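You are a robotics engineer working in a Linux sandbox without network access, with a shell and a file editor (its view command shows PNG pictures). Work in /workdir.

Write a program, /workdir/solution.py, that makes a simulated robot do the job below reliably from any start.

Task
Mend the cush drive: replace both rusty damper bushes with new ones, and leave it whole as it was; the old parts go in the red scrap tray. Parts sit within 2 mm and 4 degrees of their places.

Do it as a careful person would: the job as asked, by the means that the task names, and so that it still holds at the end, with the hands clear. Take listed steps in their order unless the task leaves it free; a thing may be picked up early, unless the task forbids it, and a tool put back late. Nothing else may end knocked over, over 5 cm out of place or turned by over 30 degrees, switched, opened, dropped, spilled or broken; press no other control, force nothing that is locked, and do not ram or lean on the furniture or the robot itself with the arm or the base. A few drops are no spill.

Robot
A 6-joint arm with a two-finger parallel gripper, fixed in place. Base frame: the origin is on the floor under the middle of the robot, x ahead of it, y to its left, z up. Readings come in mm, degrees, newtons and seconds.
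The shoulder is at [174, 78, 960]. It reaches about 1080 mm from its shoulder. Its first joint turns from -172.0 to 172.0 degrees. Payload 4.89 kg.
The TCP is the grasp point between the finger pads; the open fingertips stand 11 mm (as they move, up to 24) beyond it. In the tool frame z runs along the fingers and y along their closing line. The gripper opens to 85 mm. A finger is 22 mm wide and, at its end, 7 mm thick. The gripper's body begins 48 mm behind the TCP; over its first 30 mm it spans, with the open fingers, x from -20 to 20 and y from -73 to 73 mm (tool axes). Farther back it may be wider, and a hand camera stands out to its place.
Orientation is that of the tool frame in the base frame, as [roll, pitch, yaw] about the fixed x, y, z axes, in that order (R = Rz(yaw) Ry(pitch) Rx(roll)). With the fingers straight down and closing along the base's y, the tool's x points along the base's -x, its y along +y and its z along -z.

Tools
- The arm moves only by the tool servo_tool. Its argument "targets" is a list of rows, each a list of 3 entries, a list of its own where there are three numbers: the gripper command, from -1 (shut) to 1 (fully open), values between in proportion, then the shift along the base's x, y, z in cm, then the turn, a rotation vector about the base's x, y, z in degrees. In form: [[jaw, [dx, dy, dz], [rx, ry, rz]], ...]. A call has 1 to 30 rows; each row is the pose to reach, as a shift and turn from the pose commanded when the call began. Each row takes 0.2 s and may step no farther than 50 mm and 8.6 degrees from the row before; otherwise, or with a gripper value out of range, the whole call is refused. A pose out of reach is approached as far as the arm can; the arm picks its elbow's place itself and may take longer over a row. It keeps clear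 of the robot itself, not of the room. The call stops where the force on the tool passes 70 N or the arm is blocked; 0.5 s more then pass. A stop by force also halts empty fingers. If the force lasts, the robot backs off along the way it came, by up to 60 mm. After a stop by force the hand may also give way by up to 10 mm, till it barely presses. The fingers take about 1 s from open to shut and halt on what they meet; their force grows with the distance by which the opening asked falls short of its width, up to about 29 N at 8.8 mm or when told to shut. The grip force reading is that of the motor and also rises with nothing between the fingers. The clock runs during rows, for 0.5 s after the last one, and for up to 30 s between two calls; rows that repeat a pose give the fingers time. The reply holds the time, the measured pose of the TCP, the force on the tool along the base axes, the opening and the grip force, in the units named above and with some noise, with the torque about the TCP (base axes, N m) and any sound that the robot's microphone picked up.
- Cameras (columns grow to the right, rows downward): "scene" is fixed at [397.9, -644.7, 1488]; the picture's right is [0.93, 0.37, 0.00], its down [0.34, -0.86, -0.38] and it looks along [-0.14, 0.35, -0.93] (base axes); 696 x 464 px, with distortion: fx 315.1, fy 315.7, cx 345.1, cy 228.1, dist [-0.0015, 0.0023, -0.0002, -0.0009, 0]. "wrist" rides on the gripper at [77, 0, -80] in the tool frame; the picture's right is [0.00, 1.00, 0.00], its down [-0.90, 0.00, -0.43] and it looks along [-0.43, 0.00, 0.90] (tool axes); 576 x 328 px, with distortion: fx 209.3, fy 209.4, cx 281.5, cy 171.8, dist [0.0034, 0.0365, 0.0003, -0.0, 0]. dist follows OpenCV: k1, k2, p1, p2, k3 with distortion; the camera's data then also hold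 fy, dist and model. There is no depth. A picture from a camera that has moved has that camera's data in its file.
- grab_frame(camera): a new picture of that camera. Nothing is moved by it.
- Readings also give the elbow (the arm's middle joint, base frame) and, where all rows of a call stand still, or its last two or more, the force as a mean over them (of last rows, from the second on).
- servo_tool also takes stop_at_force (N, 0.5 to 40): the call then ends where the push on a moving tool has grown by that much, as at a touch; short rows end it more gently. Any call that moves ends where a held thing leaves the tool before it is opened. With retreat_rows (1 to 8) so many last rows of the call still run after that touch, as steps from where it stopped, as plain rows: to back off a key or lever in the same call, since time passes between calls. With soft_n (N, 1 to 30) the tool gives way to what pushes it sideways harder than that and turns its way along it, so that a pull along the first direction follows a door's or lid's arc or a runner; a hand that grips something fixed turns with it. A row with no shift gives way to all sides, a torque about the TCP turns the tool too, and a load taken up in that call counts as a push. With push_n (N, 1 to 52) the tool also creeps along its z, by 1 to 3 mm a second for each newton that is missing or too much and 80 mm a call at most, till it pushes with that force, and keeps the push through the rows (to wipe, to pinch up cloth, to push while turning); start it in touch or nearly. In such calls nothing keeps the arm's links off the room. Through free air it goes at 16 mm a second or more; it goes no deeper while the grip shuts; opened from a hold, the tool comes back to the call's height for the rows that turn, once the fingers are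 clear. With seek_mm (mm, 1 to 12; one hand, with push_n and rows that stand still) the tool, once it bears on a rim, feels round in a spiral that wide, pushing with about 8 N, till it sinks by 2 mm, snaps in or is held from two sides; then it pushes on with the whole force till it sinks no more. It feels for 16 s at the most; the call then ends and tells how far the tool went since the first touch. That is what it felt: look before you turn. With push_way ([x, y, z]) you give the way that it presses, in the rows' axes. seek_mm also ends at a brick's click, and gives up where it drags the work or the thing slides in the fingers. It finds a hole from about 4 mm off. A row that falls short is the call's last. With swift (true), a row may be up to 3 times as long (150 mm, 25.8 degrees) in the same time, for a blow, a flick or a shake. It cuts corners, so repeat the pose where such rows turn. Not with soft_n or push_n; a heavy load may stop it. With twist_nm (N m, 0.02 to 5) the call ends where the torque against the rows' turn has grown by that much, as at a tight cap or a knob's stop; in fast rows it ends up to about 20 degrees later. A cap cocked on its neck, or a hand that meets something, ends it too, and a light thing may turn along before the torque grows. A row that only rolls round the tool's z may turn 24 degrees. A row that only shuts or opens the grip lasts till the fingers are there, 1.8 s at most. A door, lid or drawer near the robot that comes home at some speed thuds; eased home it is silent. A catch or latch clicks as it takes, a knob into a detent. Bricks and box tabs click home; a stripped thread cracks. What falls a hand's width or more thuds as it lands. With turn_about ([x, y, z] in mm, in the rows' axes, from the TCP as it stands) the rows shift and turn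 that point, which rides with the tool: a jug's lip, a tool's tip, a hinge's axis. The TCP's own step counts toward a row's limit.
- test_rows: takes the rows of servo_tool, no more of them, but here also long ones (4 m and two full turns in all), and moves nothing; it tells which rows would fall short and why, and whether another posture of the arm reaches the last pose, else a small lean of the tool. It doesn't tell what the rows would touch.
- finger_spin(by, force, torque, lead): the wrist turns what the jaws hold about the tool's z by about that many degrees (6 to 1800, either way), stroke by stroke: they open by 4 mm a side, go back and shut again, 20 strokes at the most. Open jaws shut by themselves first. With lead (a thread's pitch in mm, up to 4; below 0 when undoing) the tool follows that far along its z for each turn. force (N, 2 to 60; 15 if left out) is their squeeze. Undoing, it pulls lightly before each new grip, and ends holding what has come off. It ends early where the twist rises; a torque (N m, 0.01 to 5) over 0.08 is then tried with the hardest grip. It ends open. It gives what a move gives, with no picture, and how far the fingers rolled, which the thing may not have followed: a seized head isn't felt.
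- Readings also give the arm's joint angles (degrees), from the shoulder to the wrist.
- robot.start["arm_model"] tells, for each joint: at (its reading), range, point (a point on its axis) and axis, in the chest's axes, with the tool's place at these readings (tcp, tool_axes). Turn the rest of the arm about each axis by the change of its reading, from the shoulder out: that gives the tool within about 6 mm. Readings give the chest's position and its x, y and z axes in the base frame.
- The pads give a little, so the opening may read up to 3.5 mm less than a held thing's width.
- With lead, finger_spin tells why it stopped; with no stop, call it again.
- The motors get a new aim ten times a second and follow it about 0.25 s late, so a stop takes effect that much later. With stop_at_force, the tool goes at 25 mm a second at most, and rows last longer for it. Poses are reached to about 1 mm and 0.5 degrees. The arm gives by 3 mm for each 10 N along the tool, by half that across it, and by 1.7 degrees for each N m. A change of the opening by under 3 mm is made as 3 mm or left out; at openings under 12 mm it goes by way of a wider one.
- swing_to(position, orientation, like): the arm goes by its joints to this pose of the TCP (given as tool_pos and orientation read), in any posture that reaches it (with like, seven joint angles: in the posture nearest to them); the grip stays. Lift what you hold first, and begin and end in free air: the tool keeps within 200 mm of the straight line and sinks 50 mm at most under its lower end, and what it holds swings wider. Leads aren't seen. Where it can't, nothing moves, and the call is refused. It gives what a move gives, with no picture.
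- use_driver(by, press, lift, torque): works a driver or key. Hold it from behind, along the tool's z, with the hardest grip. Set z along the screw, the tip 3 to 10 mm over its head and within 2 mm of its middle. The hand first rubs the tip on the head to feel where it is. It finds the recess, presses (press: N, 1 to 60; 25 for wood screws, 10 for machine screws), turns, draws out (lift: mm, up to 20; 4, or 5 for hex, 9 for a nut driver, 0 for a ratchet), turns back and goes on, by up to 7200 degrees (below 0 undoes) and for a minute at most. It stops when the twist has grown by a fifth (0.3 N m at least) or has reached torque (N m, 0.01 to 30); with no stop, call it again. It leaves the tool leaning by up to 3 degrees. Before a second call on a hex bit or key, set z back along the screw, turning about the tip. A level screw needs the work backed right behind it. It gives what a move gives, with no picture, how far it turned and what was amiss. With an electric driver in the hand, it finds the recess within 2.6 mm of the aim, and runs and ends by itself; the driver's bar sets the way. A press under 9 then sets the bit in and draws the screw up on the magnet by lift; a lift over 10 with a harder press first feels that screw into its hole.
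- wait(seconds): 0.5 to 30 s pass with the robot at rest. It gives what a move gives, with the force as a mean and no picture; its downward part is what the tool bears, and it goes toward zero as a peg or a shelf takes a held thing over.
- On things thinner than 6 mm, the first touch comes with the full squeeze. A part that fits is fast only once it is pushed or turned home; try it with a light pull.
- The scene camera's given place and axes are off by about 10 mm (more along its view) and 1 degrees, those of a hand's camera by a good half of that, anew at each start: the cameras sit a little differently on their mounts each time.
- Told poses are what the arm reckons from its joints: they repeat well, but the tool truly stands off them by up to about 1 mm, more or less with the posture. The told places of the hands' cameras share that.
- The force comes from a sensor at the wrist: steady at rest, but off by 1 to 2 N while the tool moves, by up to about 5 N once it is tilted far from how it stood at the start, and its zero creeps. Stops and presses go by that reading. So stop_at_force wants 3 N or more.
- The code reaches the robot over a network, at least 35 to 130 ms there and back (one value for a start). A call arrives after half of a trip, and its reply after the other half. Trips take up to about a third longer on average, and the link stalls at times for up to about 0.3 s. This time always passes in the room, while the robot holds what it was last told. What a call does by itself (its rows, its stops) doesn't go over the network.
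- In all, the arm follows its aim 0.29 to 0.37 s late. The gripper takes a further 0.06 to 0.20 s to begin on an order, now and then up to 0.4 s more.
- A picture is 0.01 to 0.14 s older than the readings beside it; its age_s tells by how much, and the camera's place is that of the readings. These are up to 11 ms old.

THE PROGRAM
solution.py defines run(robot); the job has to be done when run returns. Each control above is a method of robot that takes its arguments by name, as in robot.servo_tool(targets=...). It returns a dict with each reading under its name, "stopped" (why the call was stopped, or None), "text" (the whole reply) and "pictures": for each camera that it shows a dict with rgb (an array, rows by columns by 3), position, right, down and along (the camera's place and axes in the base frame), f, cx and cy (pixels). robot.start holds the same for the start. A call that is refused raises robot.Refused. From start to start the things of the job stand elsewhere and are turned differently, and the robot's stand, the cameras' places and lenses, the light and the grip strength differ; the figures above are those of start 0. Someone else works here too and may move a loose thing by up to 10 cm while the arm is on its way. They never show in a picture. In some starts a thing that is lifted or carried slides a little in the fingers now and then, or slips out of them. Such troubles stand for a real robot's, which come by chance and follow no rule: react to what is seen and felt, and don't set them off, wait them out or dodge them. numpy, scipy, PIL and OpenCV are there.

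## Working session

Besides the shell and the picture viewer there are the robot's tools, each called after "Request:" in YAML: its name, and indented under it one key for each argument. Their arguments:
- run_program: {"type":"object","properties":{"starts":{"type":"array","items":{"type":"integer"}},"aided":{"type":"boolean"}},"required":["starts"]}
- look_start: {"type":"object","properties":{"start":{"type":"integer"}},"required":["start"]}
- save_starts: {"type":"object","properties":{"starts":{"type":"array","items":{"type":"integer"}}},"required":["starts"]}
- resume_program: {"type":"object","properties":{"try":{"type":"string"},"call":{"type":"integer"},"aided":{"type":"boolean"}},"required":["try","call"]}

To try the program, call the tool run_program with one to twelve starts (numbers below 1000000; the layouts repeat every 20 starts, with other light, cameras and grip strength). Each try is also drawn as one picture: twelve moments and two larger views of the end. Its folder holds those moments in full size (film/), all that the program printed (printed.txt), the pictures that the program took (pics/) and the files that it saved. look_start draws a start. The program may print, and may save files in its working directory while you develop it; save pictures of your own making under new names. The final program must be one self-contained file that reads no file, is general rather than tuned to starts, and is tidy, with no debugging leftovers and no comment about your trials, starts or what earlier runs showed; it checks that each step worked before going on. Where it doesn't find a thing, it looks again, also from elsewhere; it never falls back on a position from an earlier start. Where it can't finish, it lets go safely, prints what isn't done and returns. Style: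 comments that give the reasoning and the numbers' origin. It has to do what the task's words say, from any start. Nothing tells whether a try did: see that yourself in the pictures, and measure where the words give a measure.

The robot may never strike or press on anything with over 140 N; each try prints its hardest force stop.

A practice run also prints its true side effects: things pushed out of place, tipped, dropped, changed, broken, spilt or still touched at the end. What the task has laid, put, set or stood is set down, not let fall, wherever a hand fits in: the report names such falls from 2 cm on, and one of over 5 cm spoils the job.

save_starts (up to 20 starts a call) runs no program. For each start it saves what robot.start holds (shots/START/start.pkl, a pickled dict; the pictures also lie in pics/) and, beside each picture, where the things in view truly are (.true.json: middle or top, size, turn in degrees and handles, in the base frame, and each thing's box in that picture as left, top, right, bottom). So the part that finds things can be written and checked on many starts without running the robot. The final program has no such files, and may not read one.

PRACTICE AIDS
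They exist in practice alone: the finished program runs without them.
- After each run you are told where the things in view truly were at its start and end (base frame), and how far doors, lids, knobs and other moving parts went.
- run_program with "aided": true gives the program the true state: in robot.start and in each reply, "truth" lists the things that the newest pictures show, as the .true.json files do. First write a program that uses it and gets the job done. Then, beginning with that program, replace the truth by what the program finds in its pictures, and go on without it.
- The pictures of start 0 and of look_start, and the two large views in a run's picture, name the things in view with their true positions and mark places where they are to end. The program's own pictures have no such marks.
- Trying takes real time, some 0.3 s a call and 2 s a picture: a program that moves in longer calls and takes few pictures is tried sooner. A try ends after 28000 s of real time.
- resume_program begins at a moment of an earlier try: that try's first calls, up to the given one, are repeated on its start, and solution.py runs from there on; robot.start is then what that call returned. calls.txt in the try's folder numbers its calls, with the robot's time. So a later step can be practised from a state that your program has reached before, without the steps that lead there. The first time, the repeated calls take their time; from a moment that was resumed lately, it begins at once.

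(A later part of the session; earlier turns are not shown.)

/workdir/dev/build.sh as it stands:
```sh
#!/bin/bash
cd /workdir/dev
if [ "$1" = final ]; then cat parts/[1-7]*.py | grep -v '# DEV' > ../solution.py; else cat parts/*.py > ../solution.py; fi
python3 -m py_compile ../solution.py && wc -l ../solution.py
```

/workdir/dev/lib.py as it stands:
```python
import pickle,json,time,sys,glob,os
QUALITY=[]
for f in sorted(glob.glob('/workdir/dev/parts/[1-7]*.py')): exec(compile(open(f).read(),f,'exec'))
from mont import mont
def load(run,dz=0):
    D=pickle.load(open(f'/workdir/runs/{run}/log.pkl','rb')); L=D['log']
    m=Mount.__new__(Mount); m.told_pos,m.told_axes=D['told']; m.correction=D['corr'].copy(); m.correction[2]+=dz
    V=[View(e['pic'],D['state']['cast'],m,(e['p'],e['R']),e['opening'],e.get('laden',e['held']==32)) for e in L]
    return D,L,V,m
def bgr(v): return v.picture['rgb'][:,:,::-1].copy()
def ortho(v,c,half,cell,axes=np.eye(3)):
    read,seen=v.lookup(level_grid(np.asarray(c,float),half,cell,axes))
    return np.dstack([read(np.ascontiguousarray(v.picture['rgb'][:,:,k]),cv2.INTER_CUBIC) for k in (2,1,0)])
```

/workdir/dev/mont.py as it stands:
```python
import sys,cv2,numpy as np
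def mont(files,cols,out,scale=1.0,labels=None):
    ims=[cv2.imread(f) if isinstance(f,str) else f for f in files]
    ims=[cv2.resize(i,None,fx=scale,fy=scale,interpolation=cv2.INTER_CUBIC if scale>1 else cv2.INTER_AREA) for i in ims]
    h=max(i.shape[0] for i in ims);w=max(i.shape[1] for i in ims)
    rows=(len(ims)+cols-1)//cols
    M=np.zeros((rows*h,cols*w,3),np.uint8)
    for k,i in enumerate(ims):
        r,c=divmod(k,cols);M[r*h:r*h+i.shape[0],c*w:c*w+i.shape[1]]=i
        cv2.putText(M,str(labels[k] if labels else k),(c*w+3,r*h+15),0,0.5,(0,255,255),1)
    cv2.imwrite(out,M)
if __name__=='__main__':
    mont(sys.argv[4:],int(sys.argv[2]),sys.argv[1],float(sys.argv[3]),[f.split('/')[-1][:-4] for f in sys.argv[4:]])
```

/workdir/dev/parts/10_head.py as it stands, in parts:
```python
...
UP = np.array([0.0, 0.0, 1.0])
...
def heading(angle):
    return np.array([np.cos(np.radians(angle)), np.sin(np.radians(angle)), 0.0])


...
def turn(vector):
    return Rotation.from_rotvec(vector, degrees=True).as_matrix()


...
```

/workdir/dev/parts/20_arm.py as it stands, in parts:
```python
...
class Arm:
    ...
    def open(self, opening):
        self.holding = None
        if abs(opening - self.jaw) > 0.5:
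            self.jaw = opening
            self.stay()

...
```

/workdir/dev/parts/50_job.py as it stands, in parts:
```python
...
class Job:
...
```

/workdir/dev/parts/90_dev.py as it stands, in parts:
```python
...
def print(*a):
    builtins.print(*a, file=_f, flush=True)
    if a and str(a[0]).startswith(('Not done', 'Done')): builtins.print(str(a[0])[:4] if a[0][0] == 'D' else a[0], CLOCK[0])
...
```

```bash
cd /workdir && for r in runs/021_*; do echo $r; grep -E '^(ease|pressed|lower|felt|carrier|park|Done|Not)' $r/dev.txt; done; grep -A14 -B3 -m1 '^ease' runs/021_start15/dev.txt | cut -c1-200
```

```text
runs/021_start15
park [712. 234. 740.] 23.0
lower [-0.4 -0.2  0.1]
carrier [176.7  23.8  54.6] 0.0 0.04794654200917137
lower [ 0.8  0.5 -0.2]
lower [ 0.1 -0.1 -0. ]
ease [ 0.2 -0.1  1.1] True
pressed 0.09654188615650128
ease [ 0.1  0.7 -0.2] False
pressed 0.09654188615650128
carrier [177.   24.   54.2] 0.0 0.0704396039276105
ease [ 0.2  0.3 28.7] False
ease [ 0.1  0.1 16.3] False
ease [0.3 0.3 4.6] False
carrier [0.000e+00 1.000e-01 1.162e+02] 0.0 0.0738521210251406
felt -0.00345811384352146
Done: both bushes are changed and the carrier is home.
runs/021_start35
park [ 544. -165.  740.] 20.0
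lower [-0.1  0.4  3.2]
carrier [   8.8 -374.4   53.3] 0.0 -0.09926599963222316
lower [0.3 0.1 0.1]
lower [ 0.2  0.1 -0.1]
ease [-0.2 -0.2  0.7] False
pressed 0.1280254417387141
ease [0.2 0.2 0.7] False
pressed 0.1280254417387141
carrier [   9.  -374.4   53.6] 0.0 -0.07008639464933708
ease [ 0.5  0.  28.5] False
ease [ 0.4  0.2 17. ] False
ease [0.1 0.1 6.9] False
carrier [ -0.3   0.5 115.8] 0.0 -0.055105531123722074
felt -0.19597455826124133
Done: both bushes are changed and the carrier is home.
 119 ease_in n=30 {'stop_at_force': 3.0} p=[505.9, 239.5, 849.4] o=[180.0, 0.0, 135.1] F=[-0.2, -0.3, 0.2] w=32.0 g=20.8  
 120 ease_in n=7 {'stop_at_force': 3.0} p=[505.9, 239.4, 846.8] o=[180.0, 0.0, 135.1] F=[-0.2, -0.4, -0.3] w=32.0 g=20.5  
 121 ease_in n=29 {'stop_at_force': 3.0, 'soft_n': 1.0} p=[505.9, 239.7, 836.6] o=[180.0, -0.1, 135.1] F=[-1.2, 0.6, 0.1] w=32.0 g=20.6 stopped in row 29: the force on the tool changed by as much  
ease [ 0.2 -0.1  1.1] True
 122 fit n=4 {'stop_at_force': 3.0, 'soft_n': 1.0} p=[505.8, 239.5, 835.6] o=[180.0, 0.0, 135.1] F=[-0.8, 0.3, -0.2] w=32.0 g=20.9  
 123 open n=1  p=[505.8, 239.6, 835.7] o=[180.0, 0.0, 135.1] F=[-0.3, 0.1, 0.4] w=46.4 g=0.1  
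 124 press_bush n=6  p=[505.8, 239.7, 887.2] o=[180.0, 0.0, 135.1] F=[0.1, -0.5, 0.2] w=46.4 g=0.0  
 125 open n=1  p=[505.8, 239.7, 887.3] o=[180.0, 0.0, 135.1] F=[0.2, -0.6, 0.2] w=20.5 g=0.0  
 126 press_bush n=1  p=[505.8, 239.7, 887.3] o=[180.0, 0.0, 135.1] F=[0.2, -0.6, 0.0] w=20.5 g=0.0  
 127 press_bush n=18 {'stop_at_force': 4.0} p=[506.0, 239.7, 847.2] o=[180.0, 0.0, 135.1] F=[0.1, -0.4, 1.3] w=20.5 g=0.0 stopped in row 18: the force on the tool changed by as much  
pressed 0.09654188615650128
 128 cross_to n=9  p=[505.7, 239.9, 933.7] o=[180.0, 0.0, 135.1] F=[0.2, -0.3, 0.1] w=20.5 g=0.1  
 129 cross_to n=10  p=[581.2, 230.3, 933.1] o=[-180.0, -0.4, -156.1] F=[-0.6, -0.2, 0.5] w=20.5 g=0.0  
 130 open n=1  p=[581.3, 230.3, 933.1] o=[-179.9, -0.2, -156.1] F=[-0.7, 0.0, 0.5] w=85.1 g=0.0  
   q [(0.68, 0.75, [0.53, 0.02, 0.28])]
[view 33 inspect call 131]
['sound', 'sound', 'sound', 'empty']
 132 cross_to n=9  p=[516.2, -6.4, 933.4] o=[-180.0, -0.2, 179.1] F=[-0.2, -0.2, 0.9] w=85.1 g=0.0  
```

```bash
cd /workdir/dev && cat >> parts/90_dev.py <<'E'
BIAS = 2.2
_ease = Job.ease_in
def _biased(self, top, axes, entry, enough):
    if BIAS:
        rng = np.random.default_rng(int(abs(self.drive[0]) * 1000) + CALLS[0])
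        off = BIAS * heading(rng.uniform(0, 360)); yaw = rng.choice([-2, 2]) if entry > 30 else 0
        print('bias', off.round(1), yaw); top = top + off; axes = turn(yaw * UP) @ axes
    return _ease(self, top, axes, entry, enough)
Job.ease_in = _biased
E
./build.sh; cat > s.sh <<'E'
#!/bin/bash
cd /workdir; for r in runs/$1_*; do echo -n "${r#runs/}: "; grep -E "^(${2:-ease|pressed|lower|felt|carrier|park|bias|Not})" $r/dev.txt | sed -E 's/([0-9]\.[0-9])[0-9]+/\1/g; s/ +/ /g; s/ True/T/; s/ False/F/; s/^ease //' | tr '\n' ';'; echo; done
E
chmod +x s.sh
```

```text
1297 ../solution.py
```

Request:
run_program:
  starts: [15,61,62,63]
  aided: true

```text
start 15: the program ran to its end; ended at 458 s after 278 calls; force stops 0; side effects: none; picture: runs/022_start15/film.png
truly, at the start (base frame, mm): damper bush middle [639.0, -77.0, 755.0], turned 114.0 degrees; damper bush middle [645.0, 47.0, 755.0], turned -138.0 degrees; damper bush middle [505.0, 180.0, 807.0], turned -90.0 degrees; sprocket carrier middle [535.0, 210.0, 829.0], turned -90.0 degrees; cush scrap top [498.0, -4.0, 744.0], turned 121.0 degrees; red scrap tray middle [498.0, -4.0, 753.0], turned 121.0 degrees; cush drive leaflet middle [878.0, 46.0, 873.0], turned -97.0 degrees
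truly, at the end (base frame, mm): damper bush middle [565.0, 180.0, 807.0], turned 77.0 degrees; damper bush middle [565.0, 240.0, 807.0], turned -90.0 degrees; damper bush middle [589.0, 70.0, 756.0], turned -94.0 degrees; damper bush middle [505.0, 180.0, 807.0], turned -90.0 degrees; sprocket carrier middle [709.0, 198.0, 767.0], turned -90.0 degrees; rusty damper bush middle [521.0, -6.0, 759.0], turned -46.0 degrees; rusty damper bush middle [472.0, -6.0, 759.0], turned -45.0 degrees; cush scrap top [498.0, -4.0, 744.0], turned 121.0 degrees; cush drive leaflet middle [878.0, 46.0, 873.0], turned -97.0 degrees; red scrap tray middle [498.0, -4.0, 753.0], turned 121.0 degrees
SLIP cross_to 32.0 call 187 [ 24. -80. 193.] from [ 102. -236.   31.]
Not done: changing the bushes, putting the carrier back on; no new bush was found. 458.0

start 61: the program ran to its end; ended at 1439 s after 706 calls; force stops 0; side effects: none; picture: runs/022_start61/film.png
truly, at the start (base frame, mm): damper bush middle [684.0, 86.0, 755.0], turned 179.0 degrees; damper bush middle [550.0, -45.0, 755.0], turned -29.0 degrees; sprocket carrier middle [535.0, 310.0, 829.0], turned -90.0 degrees; cush scrap top [539.0, 129.0, 744.0], turned 63.0 degrees; steel plate middle [468.0, 518.0, 750.0], turned -69.0 degrees
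truly, at the end (base frame, mm): damper bush middle [505.0, 339.0, 807.0], turned 128.0 degrees; damper bush middle [564.0, 340.0, 807.0], turned -90.0 degrees; damper bush middle [565.0, 281.0, 807.0], turned -67.0 degrees; damper bush middle [505.0, 280.0, 807.0], turned -90.0 degrees; sprocket carrier middle [664.0, -29.0, 767.0], turned -88.0 degrees; rusty damper bush middle [561.0, 137.0, 759.0], turned -30.0 degrees; rusty damper bush middle [515.0, 125.0, 759.0], turned -31.0 degrees; cush scrap top [539.0, 129.0, 744.0], turned 63.0 degrees; red scrap tray middle [539.0, 129.0, 753.0], turned 63.0 degrees; cush drive leaflet middle [844.0, 206.0, 873.0], turned -87.0 degrees
Not done: putting the carrier back on; the carrier wouldn't go home. 1438.7

start 62: the program ran to its end; ended at 1051 s after 548 calls; force stops 0; side effects: none; picture: runs/022_start62/film.png
truly, at the start (base frame, mm): damper bush middle [664.0, 405.0, 755.0], turned 117.0 degrees; damper bush middle [425.0, 568.0, 755.0], turned 94.0 degrees; sprocket carrier middle [301.0, 527.0, 829.0], turned -45.0 degrees; cush scrap top [491.0, 354.0, 744.0], turned 168.0 degrees; steel plate middle [106.0, 626.0, 750.0], turned -24.0 degrees
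truly, at the end (base frame, mm): damper bush middle [259.0, 527.0, 807.0], turned 83.0 degrees; damper bush middle [301.0, 569.0, 807.0], turned -45.0 degrees; damper bush middle [342.0, 526.0, 807.0], turned -82.0 degrees; damper bush middle [300.0, 485.0, 807.0], turned -45.0 degrees; sprocket carrier middle [493.0, 558.0, 767.0], turned -47.0 degrees; rusty damper bush middle [508.0, 365.0, 759.0], turned -6.0 degrees; rusty damper bush middle [470.0, 339.0, 759.0], turned -12.0 degrees; cush scrap top [491.0, 354.0, 744.0], turned 168.0 degrees; cush drive leaflet middle [641.0, 671.0, 873.0], turned -49.0 degrees; red scrap tray middle [491.0, 354.0, 753.0], turned 168.0 degrees; pressure plate middle [208.0, 728.0, 760.0], turned -35.0 degrees; steel plate middle [106.0, 626.0, 750.0], turned -24.0 degrees
Not done: putting the carrier back on; the carrier wouldn't go home. 1050.8

start 63: the program ran to its end; ended at 506 s after 280 calls; force stops 0; side effects: none; picture: runs/022_start63/film.png
truly, at the start (base frame, mm): damper bush middle [705.0, 86.0, 755.0], turned -52.0 degrees; damper bush middle [545.0, 41.0, 755.0], turned 102.0 degrees; sprocket carrier middle [585.0, 210.0, 829.0], turned -90.0 degrees; cush scrap top [669.0, -156.0, 744.0], turned -112.0 degrees; red scrap tray middle [669.0, -156.0, 753.0], turned -112.0 degrees; cush drive leaflet middle [898.0, 33.0, 873.0], turned -96.0 degrees
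truly, at the end (base frame, mm): sprocket carrier middle [585.0, 210.0, 829.0], turned -91.0 degrees; rusty damper bush middle [690.0, -162.0, 759.0], turned -59.0 degrees; rusty damper bush middle [643.0, -151.0, 759.0], turned -59.0 degrees; cush scrap top [669.0, -156.0, 744.0], turned -112.0 degrees; steel plate middle [518.0, 418.0, 750.0], turned -69.0 degrees; pressure plate middle [662.0, 418.0, 760.0], turned -80.0 degrees; plate rest middle [590.0, 488.0, 744.0], turned -90.0 degrees; cush drive leaflet middle [898.0, 33.0, 873.0], turned -96.0 degrees; steel plate middle [518.0, 558.0, 750.0], turned -83.0 degrees; steel plate middle [662.0, 558.0, 750.0], turned -55.0 degrees; red scrap tray middle [669.0, -156.0, 753.0], turned -112.0 degrees
Done 505.5
```

```bash
cd /workdir && dev/s.sh 022 'ease|pressed|felt|bias|Not'
```

```text
022_start15: bias [ 2.1 -0.7 0. ] 0;[ 0.2 -0.8 10. ]T;[ 0.1 -0.4 10. ]T;[-0. -0.5 9.9]T;[-0. -0.6 9.7]T;[-1.2 -0. 9.1]T;[-1.2 -0. 8.8]T;[ 1.5 -0.2 9.8]T;[ 1.5 -0.4 9.8]T;[-0.9 1. 8.9]T;[-1. 1.2 9. ]T;[-0.4 -1.8 9.8]T;[-0.5 -2.1 9.9]T;[ 1.7 1.5 10.1]T;[ 1.7 1.4 10.2]T;[-2.1 0.5 8.1]T;[-2.2 0.7 1.6]F;pressed 0.1;bias [ 0.3 -2.2 0. ] 0;Not done: changing the bushes, putting the carrier back on; no new bush was found.;
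022_start61: bias [ 2.1 -0.6 0. ] 0;[ 0.3 0.1 10. ]T;[-0.7 0.4 9. ]T;[-0.8 0.6 9. ]T;[-0.8 0.5 9.1]T;[-1.6 -0.1 8.9]T;[-1.9 0.2 8.3]T;[ 1.8 -0.5 9.8]T;[ 1. -0. 9.9]T;[-0.7 1.3 9.5]T;[-0.7 1.2 9.4]T;[ 0. -1.6 9.9]T;[-0.3 -1.6 9.8]T;[ 2.4 1.4 10. ]T;[ 2.4 1.6 10. ]T;[-2.5 0.2 1.4]F;pressed 0.1;bias [1.7 1.4 0. ] 0;[-0.8 -0.4 9.3]T;[-0.8 -0.8 9.1]T;[-1. -0.4 9.1]T;[-1.1 -1. 8.8]T;[-1.4 -0.6 8.8]T;[-1.3 -0.9 8.6]T;[1.3 0.1 9.9]T;[1.1 0.1 9.9]T;[-0.2 1.6 10. ]T;[-0.5 1.4 9.9]T;[-0.7 -1.2 8.9]T;[-1. -1.3 8.8]T;[ 1.5 1.7 10.1]T;[ 1.3 1.8 10.1]T;[-2.4 -0.7 8.6]T;[-2.1 -1.1 7.9]T;[ 1.6 -1.7 10.1]T;bias [2.2 0.1 0. ] 0;[-0.3 0.3 9.8]T;[-0.5 0.2 9.6]T;[-0.7 0.2 9.2]T;[-1. 0.1 9.3]T;[-1.7 0. 8.3]T;[-1.9 0.1 8.1]T;[ 1.4 -0.5 10.1]T;[ 1.2 -0.3 10.1]T;[-1. 1.4 9.6]T;[-1.2 1. 9.4]T;[ 0.1 -1.4 10. ]T;[ 0. -1.4 9.8]T;[ 1. 1.5 10. ]T;[ 1.1 1.4 10.1]T;[-2.1 0.4 0.2]F;pressed 0.2;bias [1.7 1.4 0. ] 2;[-0.8 -0.3 34.3]T;[-0.6 -0.6 34.4]T;[-1.1 -1. 26. ]F;[-0.8 -1.6 18.3]T;[-2. -1.5 18.3]T;[-1.5 -1.4 18.4]T;[-1.4 -1.2 18.2]T;[-1.4 -1.2 18.4]T;[-1.3 -1.3 18.2]T;[-0.8 -1.4 18.4]T;[-1.1 -1.3 18.5]T;[-1.1 -1. 18.8]T;[-1.2 -1.2 18.4]T;[-1. -1.5 18.6]T;[-1. -1.4 18.3]F;[-1. -1.4 18.2]T;[-2. -1.3 17.9]T;[-1.3 -1.2 18.6]T;[-1.1 -1.1 18.3]T;[-0.8 -1.5 18.7]T;bias [-1.4 1.7 0. ] 2;[ 0.7 -0.9 34.7]T;[ 1.5 -2. 29.2]F;[ 1.5 -1.9 18.5]F;[ 1.5 -1.9 18.5]T;[ 0.9 -1.7 18.6]T;[ 1.1 -1.8 19.2]T;[ 0.7 -1.8 20. ]T;[ 0.9 -2. 19.1]T;[ 1.1 -1.6 20. ]T;[ 1.4 -1.5 19. ]T;[ 1.2 -1.4 19.5]T;[ 1.1 -1.8 18.8]T;[ 0.8 -1.9 20.2]T;[ 1. -2.2 18.8]T;[ 1.3 -1.5 19.3]T;[ 0.9 -1.4 18.8]T;[ 0.9 -1.5 19.8]T;[ 1.5 -1.7 18.6]T;[ 1.4 -1.5 19. ]T;bias [0.9 2. 0. ] 2;[-0.1 -0.3 35.1]T;[ 0.1 -0.6 34.9]T;[ 0.1 -0.8 34.8]T;[-0.4 -1.8 33.5]T;[-0.2 -2.2 25.7]F;[-0.4 -2.1 18.5]T;[-0.4 -1.9 18.4]T;[-0.4 -2.1 18.4]T;[-1.1 -2.1 18.7]T;[-0.7 -1.8 18.3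]T;[-0.7 -1.8 18.4]T;[-0.4 -1.7 18.9]T;[-0.6 -1.8 18.6]T;[-0.6 -1.6 18.9]T;[-0.6 -1.9 18.7]T;[-0.6 -2. 18.7]T;[-0.9 -2.1 18.5]T;[-0.4 -1.6 18.7]T;[-0.4 -1.9 18.4]T;[-0.7 -1.7 19.3]T;[-0.6 -1.7 18.4]T;[-0.1 -2. 18.7]T;bias [1.4 1.7 0. ] 2;[-0. -0.7 34.6]T;[-0.2 -0.9 34.5]T;[-0.2 -0.7 34.5]T;[-0.7 -1.6 25.6]F;[-0.4 -2. 18.6]F;[-0.5 -2. 18.4]T;[-0.9 -2.1 18.2]T;[-0.7 -2.1 18.5]T;[-1. -1.2 19.4]T;[-0.6 -2. 18.5]T;[-0.6 -1.7 18.8]T;[-0.6 -1.5 18.6]T;[-0.8 -1.1 19. ]T;[-0.8 -1.7 18.4]T;[-0.6 -2.1 18.6]T;[-0.2 -1.7 18.2]T;[-0.4 -1.5 18.6]T;[-0.8 -1.5 18.6]T;[-1.5 -1.6 19.9]T;[-1.3 -1.8 18.7]T;[-0.5 -1.8 18.8]T;bias [-2.2 -0.2 0. ] 2;[ 2. -0.1 33.8]F;[ 1.8 -0.2 20.4]F;[ 2. 0.1 18.9]T;[ 1.8 0.1 18.6]T;[ 2. 0. 18.9]T;[ 2. 0.1 18.7]T;[ 1.6 0. 19.9]T;[ 2.1 -0.4 18.8]T;[ 1.9 0.1 18.9]T;[ 2.3 0.1 18.6]T;[ 1.9 0.3 19.3]T;[ 1.8 0.1 18.9]T;[ 1.8 -0.4 20.4]T;[ 1.7 -0.1 19.1]T;[ 2.1 0.4 19.7]T;[ 2.3 0. 18.9]T;[ 1.5 0.1 20.2]T;[ 1.9 0.1 20. ]T;[ 2.2 -0.5 21.5]T;bias [-2. 0.9 0. ] 2;[ 0.8 -0.4 34.6]T;[ 1.4 -0.9 34. ]T;[ 2.5 -0.8 25.4]F;[ 2.1 -0.7 18.5]T;[ 2.4 -0.8 18.2]T;[ 2.4 -0.6 18.5]T;[ 2.6 -0.9 18.4]T;[ 1.9 -1.1 19.3]T;[ 2. -0.9 18.3]T;[ 1.8 -1. 19.1]T;[ 2. -1. 18.4]T;[ 1.7 -0.8 19.2]T;[ 2.3 -0.9 18.6]T;[ 1.8 -1. 20.4]T;[ 2. -1.2 20.4]T;[ 2.3 -0.6 21.3]T;[ 2.7 -1.4 17.9]T;[ 1.7 -1. 18.8]T;[ 1.9 -1.1 20.2]T;[ 1.9 -1.2 20.8]T;Not done: putting the carrier back on; the carrier wouldn't go home.;
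022_start62: bias [ 0.1 -2.2 0. ] 0;[-0.2 0.6 9.3]T;[0.1 1.5 2.4]F;pressed 0.2;bias [0. 2.2 0. ] 0;[0. 0.4 9.7]T;[0.3 0.6 9.8]T;[ 0.7 -0.3 9.3]T;[ 0.6 -0.3 9. ]T;[-0.5 -1.2 8.7]T;[ 0.4 -2.3 1.9]F;pressed 0.0;bias [-2.1 -0.6 0. ] 2;[ 1.2 1.3 33.8]F;[ 1.9 1. 27.6]T;[ 2.6 0.7 25. ]T;[ 2.2 1.5 18.7]F;[ 2.2 1.4 18.7]T;[ 2. 0.6 18.9]T;[ 2.1 0.8 19.1]T;[ 1.7 0.5 19.9]T;[ 2.2 0.4 19. ]T;[ 2.2 0.5 19.8]T;[ 1.9 0.6 18.8]T;[ 2. 1.1 20. ]T;[ 2.4 0.9 18.7]T;[ 2. 0.4 19.7]T;[ 2.1 0.6 20.8]T;[ 2. 0.7 20.6]T;[ 2. 0.5 18.8]T;[ 1.8 0.4 19.5]T;[ 2.1 0.6 20.2]T;[ 2.1 0.4 21.4]T;bias [-2.2 -0.2 0. ] -2;[ 0.4 0.3 35.7]T;[ 0.6 0.1 35.6]T;[ 1.9 0.2 34.2]T;[ 1.6 0.7 24. ]F;[ 1.8 0.7 20.3]T;[ 2.4 0.1 18.9]T;[ 2.7 0.2 18.9]T;[ 2.2 1.1 18.8]T;[ 2.5 0.6 18.7]T;[ 2.1 0.3 20.2]T;[ 2.4 0.3 21.3]T;[ 2.1 0.2 22.5]T;[ 2.7 0.3 18.9]T;[ 2. 0.9 19.9]T;[ 2.2 0.9 18.8]T;[ 2.1 0.1 19.9]T;[ 2.2 0.2 19.8]T;[ 2.1 0.8 20.5]T;[ 2.4 0.8 20.2]T;[ 2. 0.5 21. ]T;[ 2.2 0.1 22.2]T;[ 2.3 0.1 23.3]T;bias [-1.8 -1.3 0. ] -2;[ 1.8 1.3 33. ]T;[ 2.3 1.6 22.9]F;[ 2.8 1.6 18.4]T;[ 2. 1.3 18.4]T;[ 2.7 1.6 18.4]T;[ 2.4 1.5 18.7]T;[ 2. 1.1 19.4]T;[ 2. 1.5 19.5]T;[ 2. 1.4 20.2]T;[ 2.3 2.2 18. ]F;[ 2.4 1.9 18.2]T;[ 2. 1.6 18.3]T;[ 2. 1.1 19.2]T;[ 2. 1.3 20.1]T;[ 2.2 1.5 21. ]T;[ 2.1 1.6 18.8]T;[ 1.5 1.4 20. ]T;[ 2.2 1.6 20.1]T;[ 2.2 1.3 20.6]T;bias [ 0.9 -2. 0. ] -2;[-1.1 1.6 34.6]T;[-1. 1.8 33. ]T;[-0.4 1.3 23.6]F;[-0.8 1.3 19.5]T;[-0.9 1.6 19. ]T;[-0.9 1.7 19.1]T;[-0.8 1.9 19.2]T;[-1.1 1.5 20. ]T;[-1. 1.7 18.7]F;[-0.9 1.8 18.7]T;[-0.4 2. 18.6]T;[-0.8 1.7 19.3]T;[-0.5 1.9 18.9]T;[-0.4 1.5 19.8]T;[-0.6 2. 19.2]T;[-0.4 1.8 19.9]T;[-0.4 2.2 19.6]T;[-1.1 1.6 20.4]T;[-0.8 1.8 19. ]T;[-0.5 1.6 19.4]T;bias [ 1.8 -1.3 0. ] -2;[ 0. 0. 34.9]T;[-0.4 0.7 34.5]T;[-1. 1.9 27.5]F;[-1.1 1.9 18.8]T;[-1.5 2. 18.5]T;[-0.8 1.9 18.8]T;[-1.2 1.4 18.8]T;[-1.3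 1.3 20.1]T;[-1.8 1.5 18.8]T;[-0.8 1.3 19.2]T;[-1.1 1.4 19.1]T;[-1.3 1.7 18.9]T;[-1.4 1.8 18.6]T;[-1.2 1. 19.4]T;[-1.3 1.5 20.2]T;[-0.9 1.5 20.7]T;[-1.4 1.4 20. ]T;[-1.7 1.2 21.6]T;[-1.6 1.5 18.6]T;[-1.1 1.2 19. ]T;Not done: putting the carrier back on; the carrier wouldn't go home.;
022_start63: bias [-2. 0.9 0. ] 0;[ 1.1 -0.5 8.5]T;[ 1.4 -0.6 8.2]T;[ 1.4 -0.8 0.1]F;pressed 0.1;bias [ 1.9 -1.1 0. ] 0;[0. 0.1 9.8]T;[0. 0.5 9.8]T;[0.2 0.3 9.8]T;[ 0.1 0.4 10. ]T;[-0.7 -0.8 9.6]T;[-0.8 -0.9 9.8]T;[ 1.4 -0.2 10. ]T;[ 1.3 -0.1 9.9]T;[-0.8 1.6 9.2]T;[-1.2 1.3 8.7]T;[ 0.1 -1.6 9.8]T;[ 0.1 -1.4 9.7]T;[ 1.2 1.2 10. ]T;[1.4 1.2 9.9]T;[-2.6 1.4 2.5]F;pressed 0.0;bias [2.2 0.3 0. ] -2;[-0.5 0. 34.8]T;[-1.3 -0.9 34.3]T;[-1.1 -0.6 34.1]T;[-1.2 -0.5 33.8]T;[-1.3 -0.5 33.7]T;[-2.1 -0.8 25. ]F;[-2.2 -0.6 20.9]T;[-2. -0.5 20.1]T;[-2.3 -0.2 18.8]T;[-2.5 0. 18.9]T;[-2.6 -0.5 18.8]T;[-2.5 -0.2 18. ]T;[-2.1 -0.4 19.5]T;[-2. -0.8 18.9]T;[-1.7 -0.5 19.1]T;[-2.2 -0.2 18.8]T;[-2.2 -0.1 19.9]T;[-2. -0.3 18.9]T;[-2. -0.6 20.1]T;[-2. -0.8 18.6]T;[-1.6 -0.5 18.6]T;[-1.7 -0.3 18.4]T;[-1.7 -0.4 14.6]T;felt 0.2;
```

```bash
cd /workdir
python3 - <<'E'
import json,glob
S={}
for f in glob.glob('/workdir/shots/*/pics/*.true.json'):
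    d=json.load(open(f)); d=d if isinstance(d,list) else d.get('things',[])
    for t in d:
        if 'size' in t: S.setdefault(t['name'],set()).add((tuple(t['size']),tuple(t.get('foot_top_z',()))))
for k,v in S.items(): print(k,sorted(v)[:2])
E
cat > dev/t18.py <<'E'
import sys; sys.path.insert(0,'/workdir/dev')
from lib import *
np.set_printoptions(linewidth=250,precision=1,suppress=True)
D,L,V,m=load('022_start15'); drive=D['state']['drive']
i=[i for i,e in enumerate(L) if e['tag']=='inspect'][2]
a=ortho(V[i],drive+71*UP,120,0.6); 
for r in (60,65,70,76): cv2.circle(a,(200,200),int(r/0.6),(0,255,255),1) if r in (60,70) else 0
b=ortho(V[i],drive+8*UP,120,0.6); cv2.rectangle(b,(200-126,200-126),(326,326),(0,255,255),1)
j=[i for i,e in enumerate(L) if e['tag']=='look_down_on'][-7]
mont([a,b,bgr(V[j])],3,'/workdir/dev/a.png',1.0)
E
python3 dev/t18.py
```

```text
damper bush [((32.0, 32.0, 31.0), (740.0, 771.0)), ((32.0, 32.0, 31.0), (792.0, 823.0))]
sprocket carrier [((152.0, 152.0, 54.0), (802.0, 856.0))]
cush scrap [((114.0, 124.0), ())]
red scrap tray [((120.0, 130.0, 26.0), (740.0, 766.0))]
cush drive leaflet [((420.0, 193.0, 265.0), (740.0, 1005.0))]
steel plate [((102.0, 102.0, 2.0), (749.0, 751.0))]
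pressure plate [((102.0, 102.0, 22.0), (749.0, 771.0))]
plate rest [((250.0, 208.0, 9.0), (740.0, 749.0))]
rusty damper bush [((32.0, 32.0, 31.0), (792.0, 823.0))]
fuse holder [((96.0, 116.0, 14.0), (740.0, 754.0))]
```

View /workdir/dev/a.png

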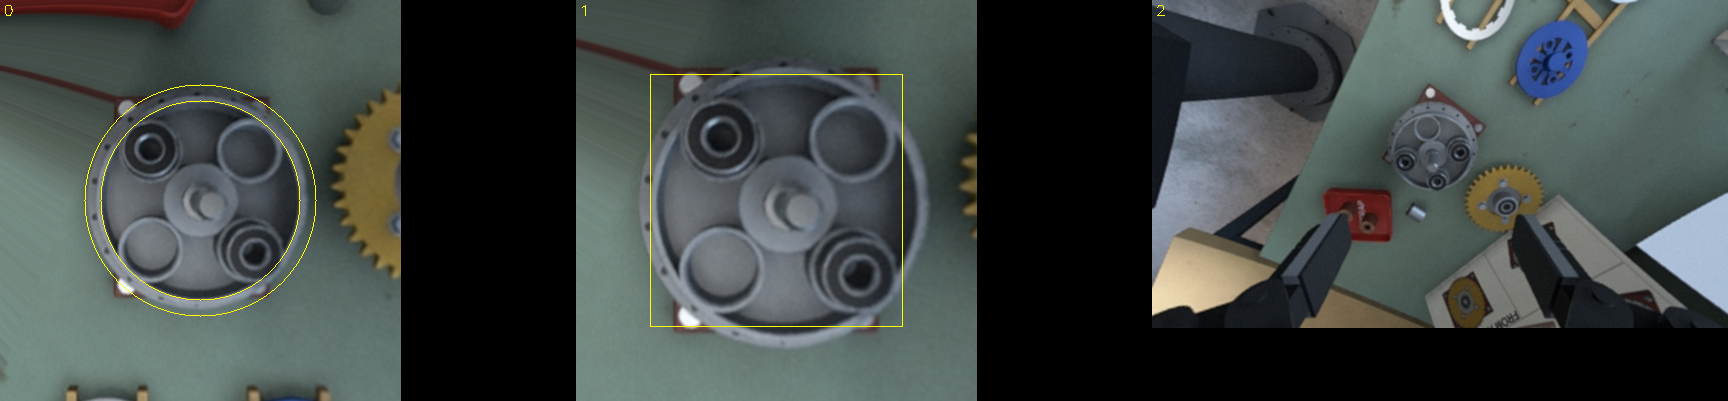

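```bash
cd /workdir && wc -l dev/parts/*.py && cat dev/build.sh && cat dev/parts/10_head.py dev/parts/20_arm.py
```

```text
   96 dev/parts/10_head.py
  140 dev/parts/20_arm.py
  195 dev/parts/30_view.py
  134 dev/parts/40_find.py
   62 dev/parts/45_fit.py
  578 dev/parts/50_job.py
   92 dev/parts/90_dev.py
 1297 total
#!/bin/bash
cd /workdir/dev
if [ "$1" = final ]; then cat parts/[1-7]*.py | grep -v '# DEV' > ../solution.py; else cat parts/*.py > ../solution.py; fi
python3 -m py_compile ../solution.py && wc -l ../solution.py
"""Mend the cush drive: lift the sprocket carrier off, swap the rusty damper bushes, refit it.

Lengths are in mm, angles in degrees, forces in N, places in the robot's base frame.
"""
import cv2
import numpy as np
from scipy import ndimage
from scipy.optimize import least_squares, minimize
from scipy.spatial.transform import Rotation

UP = np.array([0.0, 0.0, 1.0])

# The parts, as measured by camera and by touch. Heights count from the bench top.
BUSH_R, BUSH_H = 16.0, 31.0
POCKET_CIRCLE = 42.0      # radius on which the four pockets, and the carrier's pins, lie
POCKET_RIM = 71.0
BUSH_SEATED = 83.0        # top of a bush that is home: it stands 12 proud of its pocket
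AXLE_TOP = 121.5
HUB_R = 76.0
CARRIER_H = 54.0          # from the pins' ends to the top of the boss
BOSS_SEATED = 116.0       # top of the boss when the carrier is home
BOSS_R = 21.0
DISC_DROP = 18.0          # the yellow sprocket's upper face lies this far under the boss's top
DISC_R = 76.0
TRAY_SIDE, TRAY_RIM, TRAY_FLOOR = 125.0, 26.0, 4.0

OLD_GRIP = 10.7           # how deep the fingers take a seated bush, of the 12 that it stands proud
NEW_GRIP = 20.0           # and a free one, which has to withstand the push into its pocket
# TCP height for crossing the bench: the pins of the held carrier then clear the axle by 14, which
# allows for its sliding down in the fingers.
CROSSING = AXLE_TOP + CARRIER_H + 18.0
OVERVIEW = 300.0          # TCP height for wide views; the standing leaflets reach to about 270

# Circular edges on the top faces: (radius, +1 where it gets brighter outward, else -1).
BOSS_EDGES = ((16.85, 1),)
BUSH_EDGES = ((6.7, 1), (8.8, -1), (14.2, 1))


class GiveUp(Exception):
    """The job can't go on."""


class Slipped(Exception):
    """The held part has left the fingers."""


def heading(angle):
    return np.array([np.cos(np.radians(angle)), np.sin(np.radians(angle)), 0.0])


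def bearing(vector):
    return float(np.degrees(np.arctan2(vector[1], vector[0])))


def wrap(angle, period=360.0):
    return (angle + period / 2) % period - period / 2


def at_height(point, z):
    return np.array([point[0], point[1], z], float)


def apart(a, b):
    """Distance seen from above."""
    return float(np.hypot(a[0] - b[0], a[1] - b[1]))


def turn(vector):
    return Rotation.from_rotvec(vector, degrees=True).as_matrix()


def tilt_of(axis):
    return float(np.degrees(np.arccos(np.clip(axis[2], -1.0, 1.0))))


def lean_of(axis):
    """The level rotation vector that takes the vertical to `axis`."""
    return heading(bearing(axis) + 90) * tilt_of(axis)


def tilted(axis):
    """The base axes, leant over so that z lies along `axis`."""
    return turn(lean_of(axis))


def pointing_down(yaw):
    """Tool axes with the fingers down and the hand camera standing out toward `yaw`."""
    x = heading(yaw)
    return np.column_stack([x, np.cross(-UP, x), -UP])


def tip_reach(opening):
    """How far the fingertips stand beyond the TCP (felt on a table at these openings)."""
    return float(np.interp(opening, [20, 32, 42, 55, 70, 85], [24.0, 23.0, 22.1, 20.0, 16.2, 10.7]))


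# ---------------------------------------------------------------------------------- the arm

class Arm:
    """Straight moves to absolute poses, on top of servo_tool's relative rows."""

    def __init__(self, robot):
        self.robot = robot
        self.note(robot.start)
        self.aim, self.aim_axes = self.pos, self.axes
        self.jaw = self.opening
        self.holding = None       # width of the held part
        self.base = np.array(robot.start["arm_model"]["point"][0]) + robot.start["chest position"]

    def note(self, reply):
        self.pos = np.array(reply["tool_pos"], float)
        self.axes = Rotation.from_euler("xyz", reply["orientation"], degrees=True).as_matrix()
        self.force = np.array(reply.get("mean force", reply["contact_force"]), float)
        self.opening = reply["opening"]

    def easy_yaw(self, point):
        """Camera toward the robot: mid-range for the wrist, and away from what stands behind."""
        return bearing(self.base - point)

    def reach(self, z):
        """Radius round the first joint that the upright tool reaches. From the arm model: upper
        arm and forearm are 817 together (800 keeps the elbow bent), and the wrist lies 100 inside
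        and 242 above the TCP."""
        return 100.0 + np.sqrt(max(800.0 ** 2 - (z + 242.0 - self.base[2]) ** 2, 0.0))

    def within_reach(self, point):
        """The point, drawn in toward the robot as far as needed."""
        share = min(1.0, self.reach(point[2]) / apart(point, self.base))
        return at_height(self.base + (point - self.base) * share, point[2])

    def rows(self, shifts, turns):
        jaw = float(np.clip(self.jaw / 42.5 - 1.0, -1.0, 1.0))
        return [[jaw, (s / 10.0).tolist(), t.tolist()] for s, t in zip(shifts, turns)]

    def can_reach(self, point):
        rows = self.rows([point - self.aim], [np.zeros(3)])
        return "fall short" not in self.robot.test_rows(targets=rows)["text"]

    def send(self, shifts, turns, **options):
        """One servo call. Returns why it stopped, or an empty string."""
        reply = self.robot.servo_tool(targets=self.rows(shifts, turns), **options)
        self.note(reply)
        stopped = reply["stopped"] or ""
        end, end_axes = self.aim + shifts[-1], turn(turns[-1]) @ self.aim_axes
        if "measured one" in stopped or "out of reach" in reply["text"] or "soft_n" in options:
            end, end_axes = self.pos, self.axes
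        elif stopped:
            length = max(float(shifts[-1] @ shifts[-1]), 1e-6)
            share = float(np.clip((self.pos - self.aim) @ shifts[-1] / length, 0.0, 1.0))
            end, end_axes = self.aim + shifts[-1] * share, turn(turns[-1] * share) @ self.aim_axes
        # Each call lands about 0.4 off its aim, independently, so the aim is kept by dead
        # reckoning; in free air it is drawn gently to the reading so that it can't drift.
        if not options:
            end = end + 0.2 * (self.pos - end)
            lean = Rotation.from_matrix(self.axes @ end_axes.T).as_rotvec(degrees=True)
            end_axes = turn(0.2 * lean) @ end_axes
        self.aim, self.aim_axes = end, end_axes
        if self.holding and ("left the tool" in stopped or self.opening < self.holding - 6.0):
            self.holding = None
            raise Slipped
        return stopped

    def travel(self, point, axes, step, **options):
        """Rows along a straight line, at most `step` and 7 degrees each, 30 to a call."""
        axes = self.aim_axes if axes is None else axes
        for _ in range(6):
            shift = point - self.aim
            spin = Rotation.from_matrix(axes @ self.aim_axes.T).as_rotvec(degrees=True)
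            count = int(np.ceil(max(np.linalg.norm(shift) / step, np.linalg.norm(spin) / 7.0, 1.0)))
            shares = np.arange(1, min(count, 30) + 1)[:, None] / count
            stopped = self.send(shift * shares, spin * shares, **options)
            if stopped or count <= 30:
                break
        return stopped

    def approach(self, point, axes=None, step=30.0):
        """Move through free air as far as the arm can. True if it got there."""
        if axes is not None:
            # The last joint has no full turn, so long turns pass through its mid-range.
            easy = self.easy_yaw((self.aim + point) / 2)
            now, then = (wrap(bearing(a[:, 0]) - easy) for a in (self.aim_axes, axes))
            if abs(now - then) > 170.0:
                self.approach((self.aim + point) / 2, pointing_down(easy + (now + then) / 2), step)
        for _ in range(2):
            stopped = self.travel(point, axes, step)
            if stopped:
                raise GiveUp(f"the arm was stopped on its way: {stopped}")
            if np.linalg.norm(self.pos - point) < 4.0:
                return True
        # A row that falls short ends the call, so the turn is finished on the spot.
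        self.aim = self.pos
        self.travel(self.pos, axes, step)
        return False

    def go(self, point, axes=None, step=30.0):
        if not self.approach(point, axes, step):
            raise GiveUp(f"the arm can't reach {np.round(point)}")

    def feel(self, point, force, axes=None):
        """Move slowly until the push has grown by `force`. True if something was met."""
        return bool(self.travel(point, axes, 2.5, stop_at_force=force))

    def creep(self, z):
        """Down toward `z`, 12 at most, at 2 mm a second and giving way sideways, so that a chamfer
        can lead the held part. A push of 5 N would tip it between the pads; this stops at 3."""
        point = at_height(self.aim, max(z, self.aim[2] - 11.9))
        return bool(self.travel(point, None, 0.4, stop_at_force=3.0, soft_n=1.0))

    def rise(self, z, step=10.0):
        """Straight up to `z`. Close in and far round, the elbow would meet the robot's own mast;
        the hand then edges outward, where it doesn't."""
        for _ in range(4):
            if self.aim[2] > z - 3.0 or self.approach(self.within_reach(at_height(self.aim, z)),
                                                      step=step):
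                return
            self.approach(self.aim + 25.0 * heading(bearing(self.aim - self.base)))
        raise GiveUp("the arm can't rise clear")

    def stay(self, rows=1, **options):
        return self.send(np.zeros((rows, 3)), np.zeros((rows, 3)), **options)

    def open(self, opening):
        self.holding = None
        if abs(opening - self.jaw) > 0.5:
            self.jaw = opening
            self.stay()

    def shut_on(self, width):
        """Grip with full force. True if the opening is that of the part."""
        self.jaw = 0.0
        self.stay()
        if abs(self.opening - width) < 2.0:
            self.holding = width
        return self.holding is not None
```

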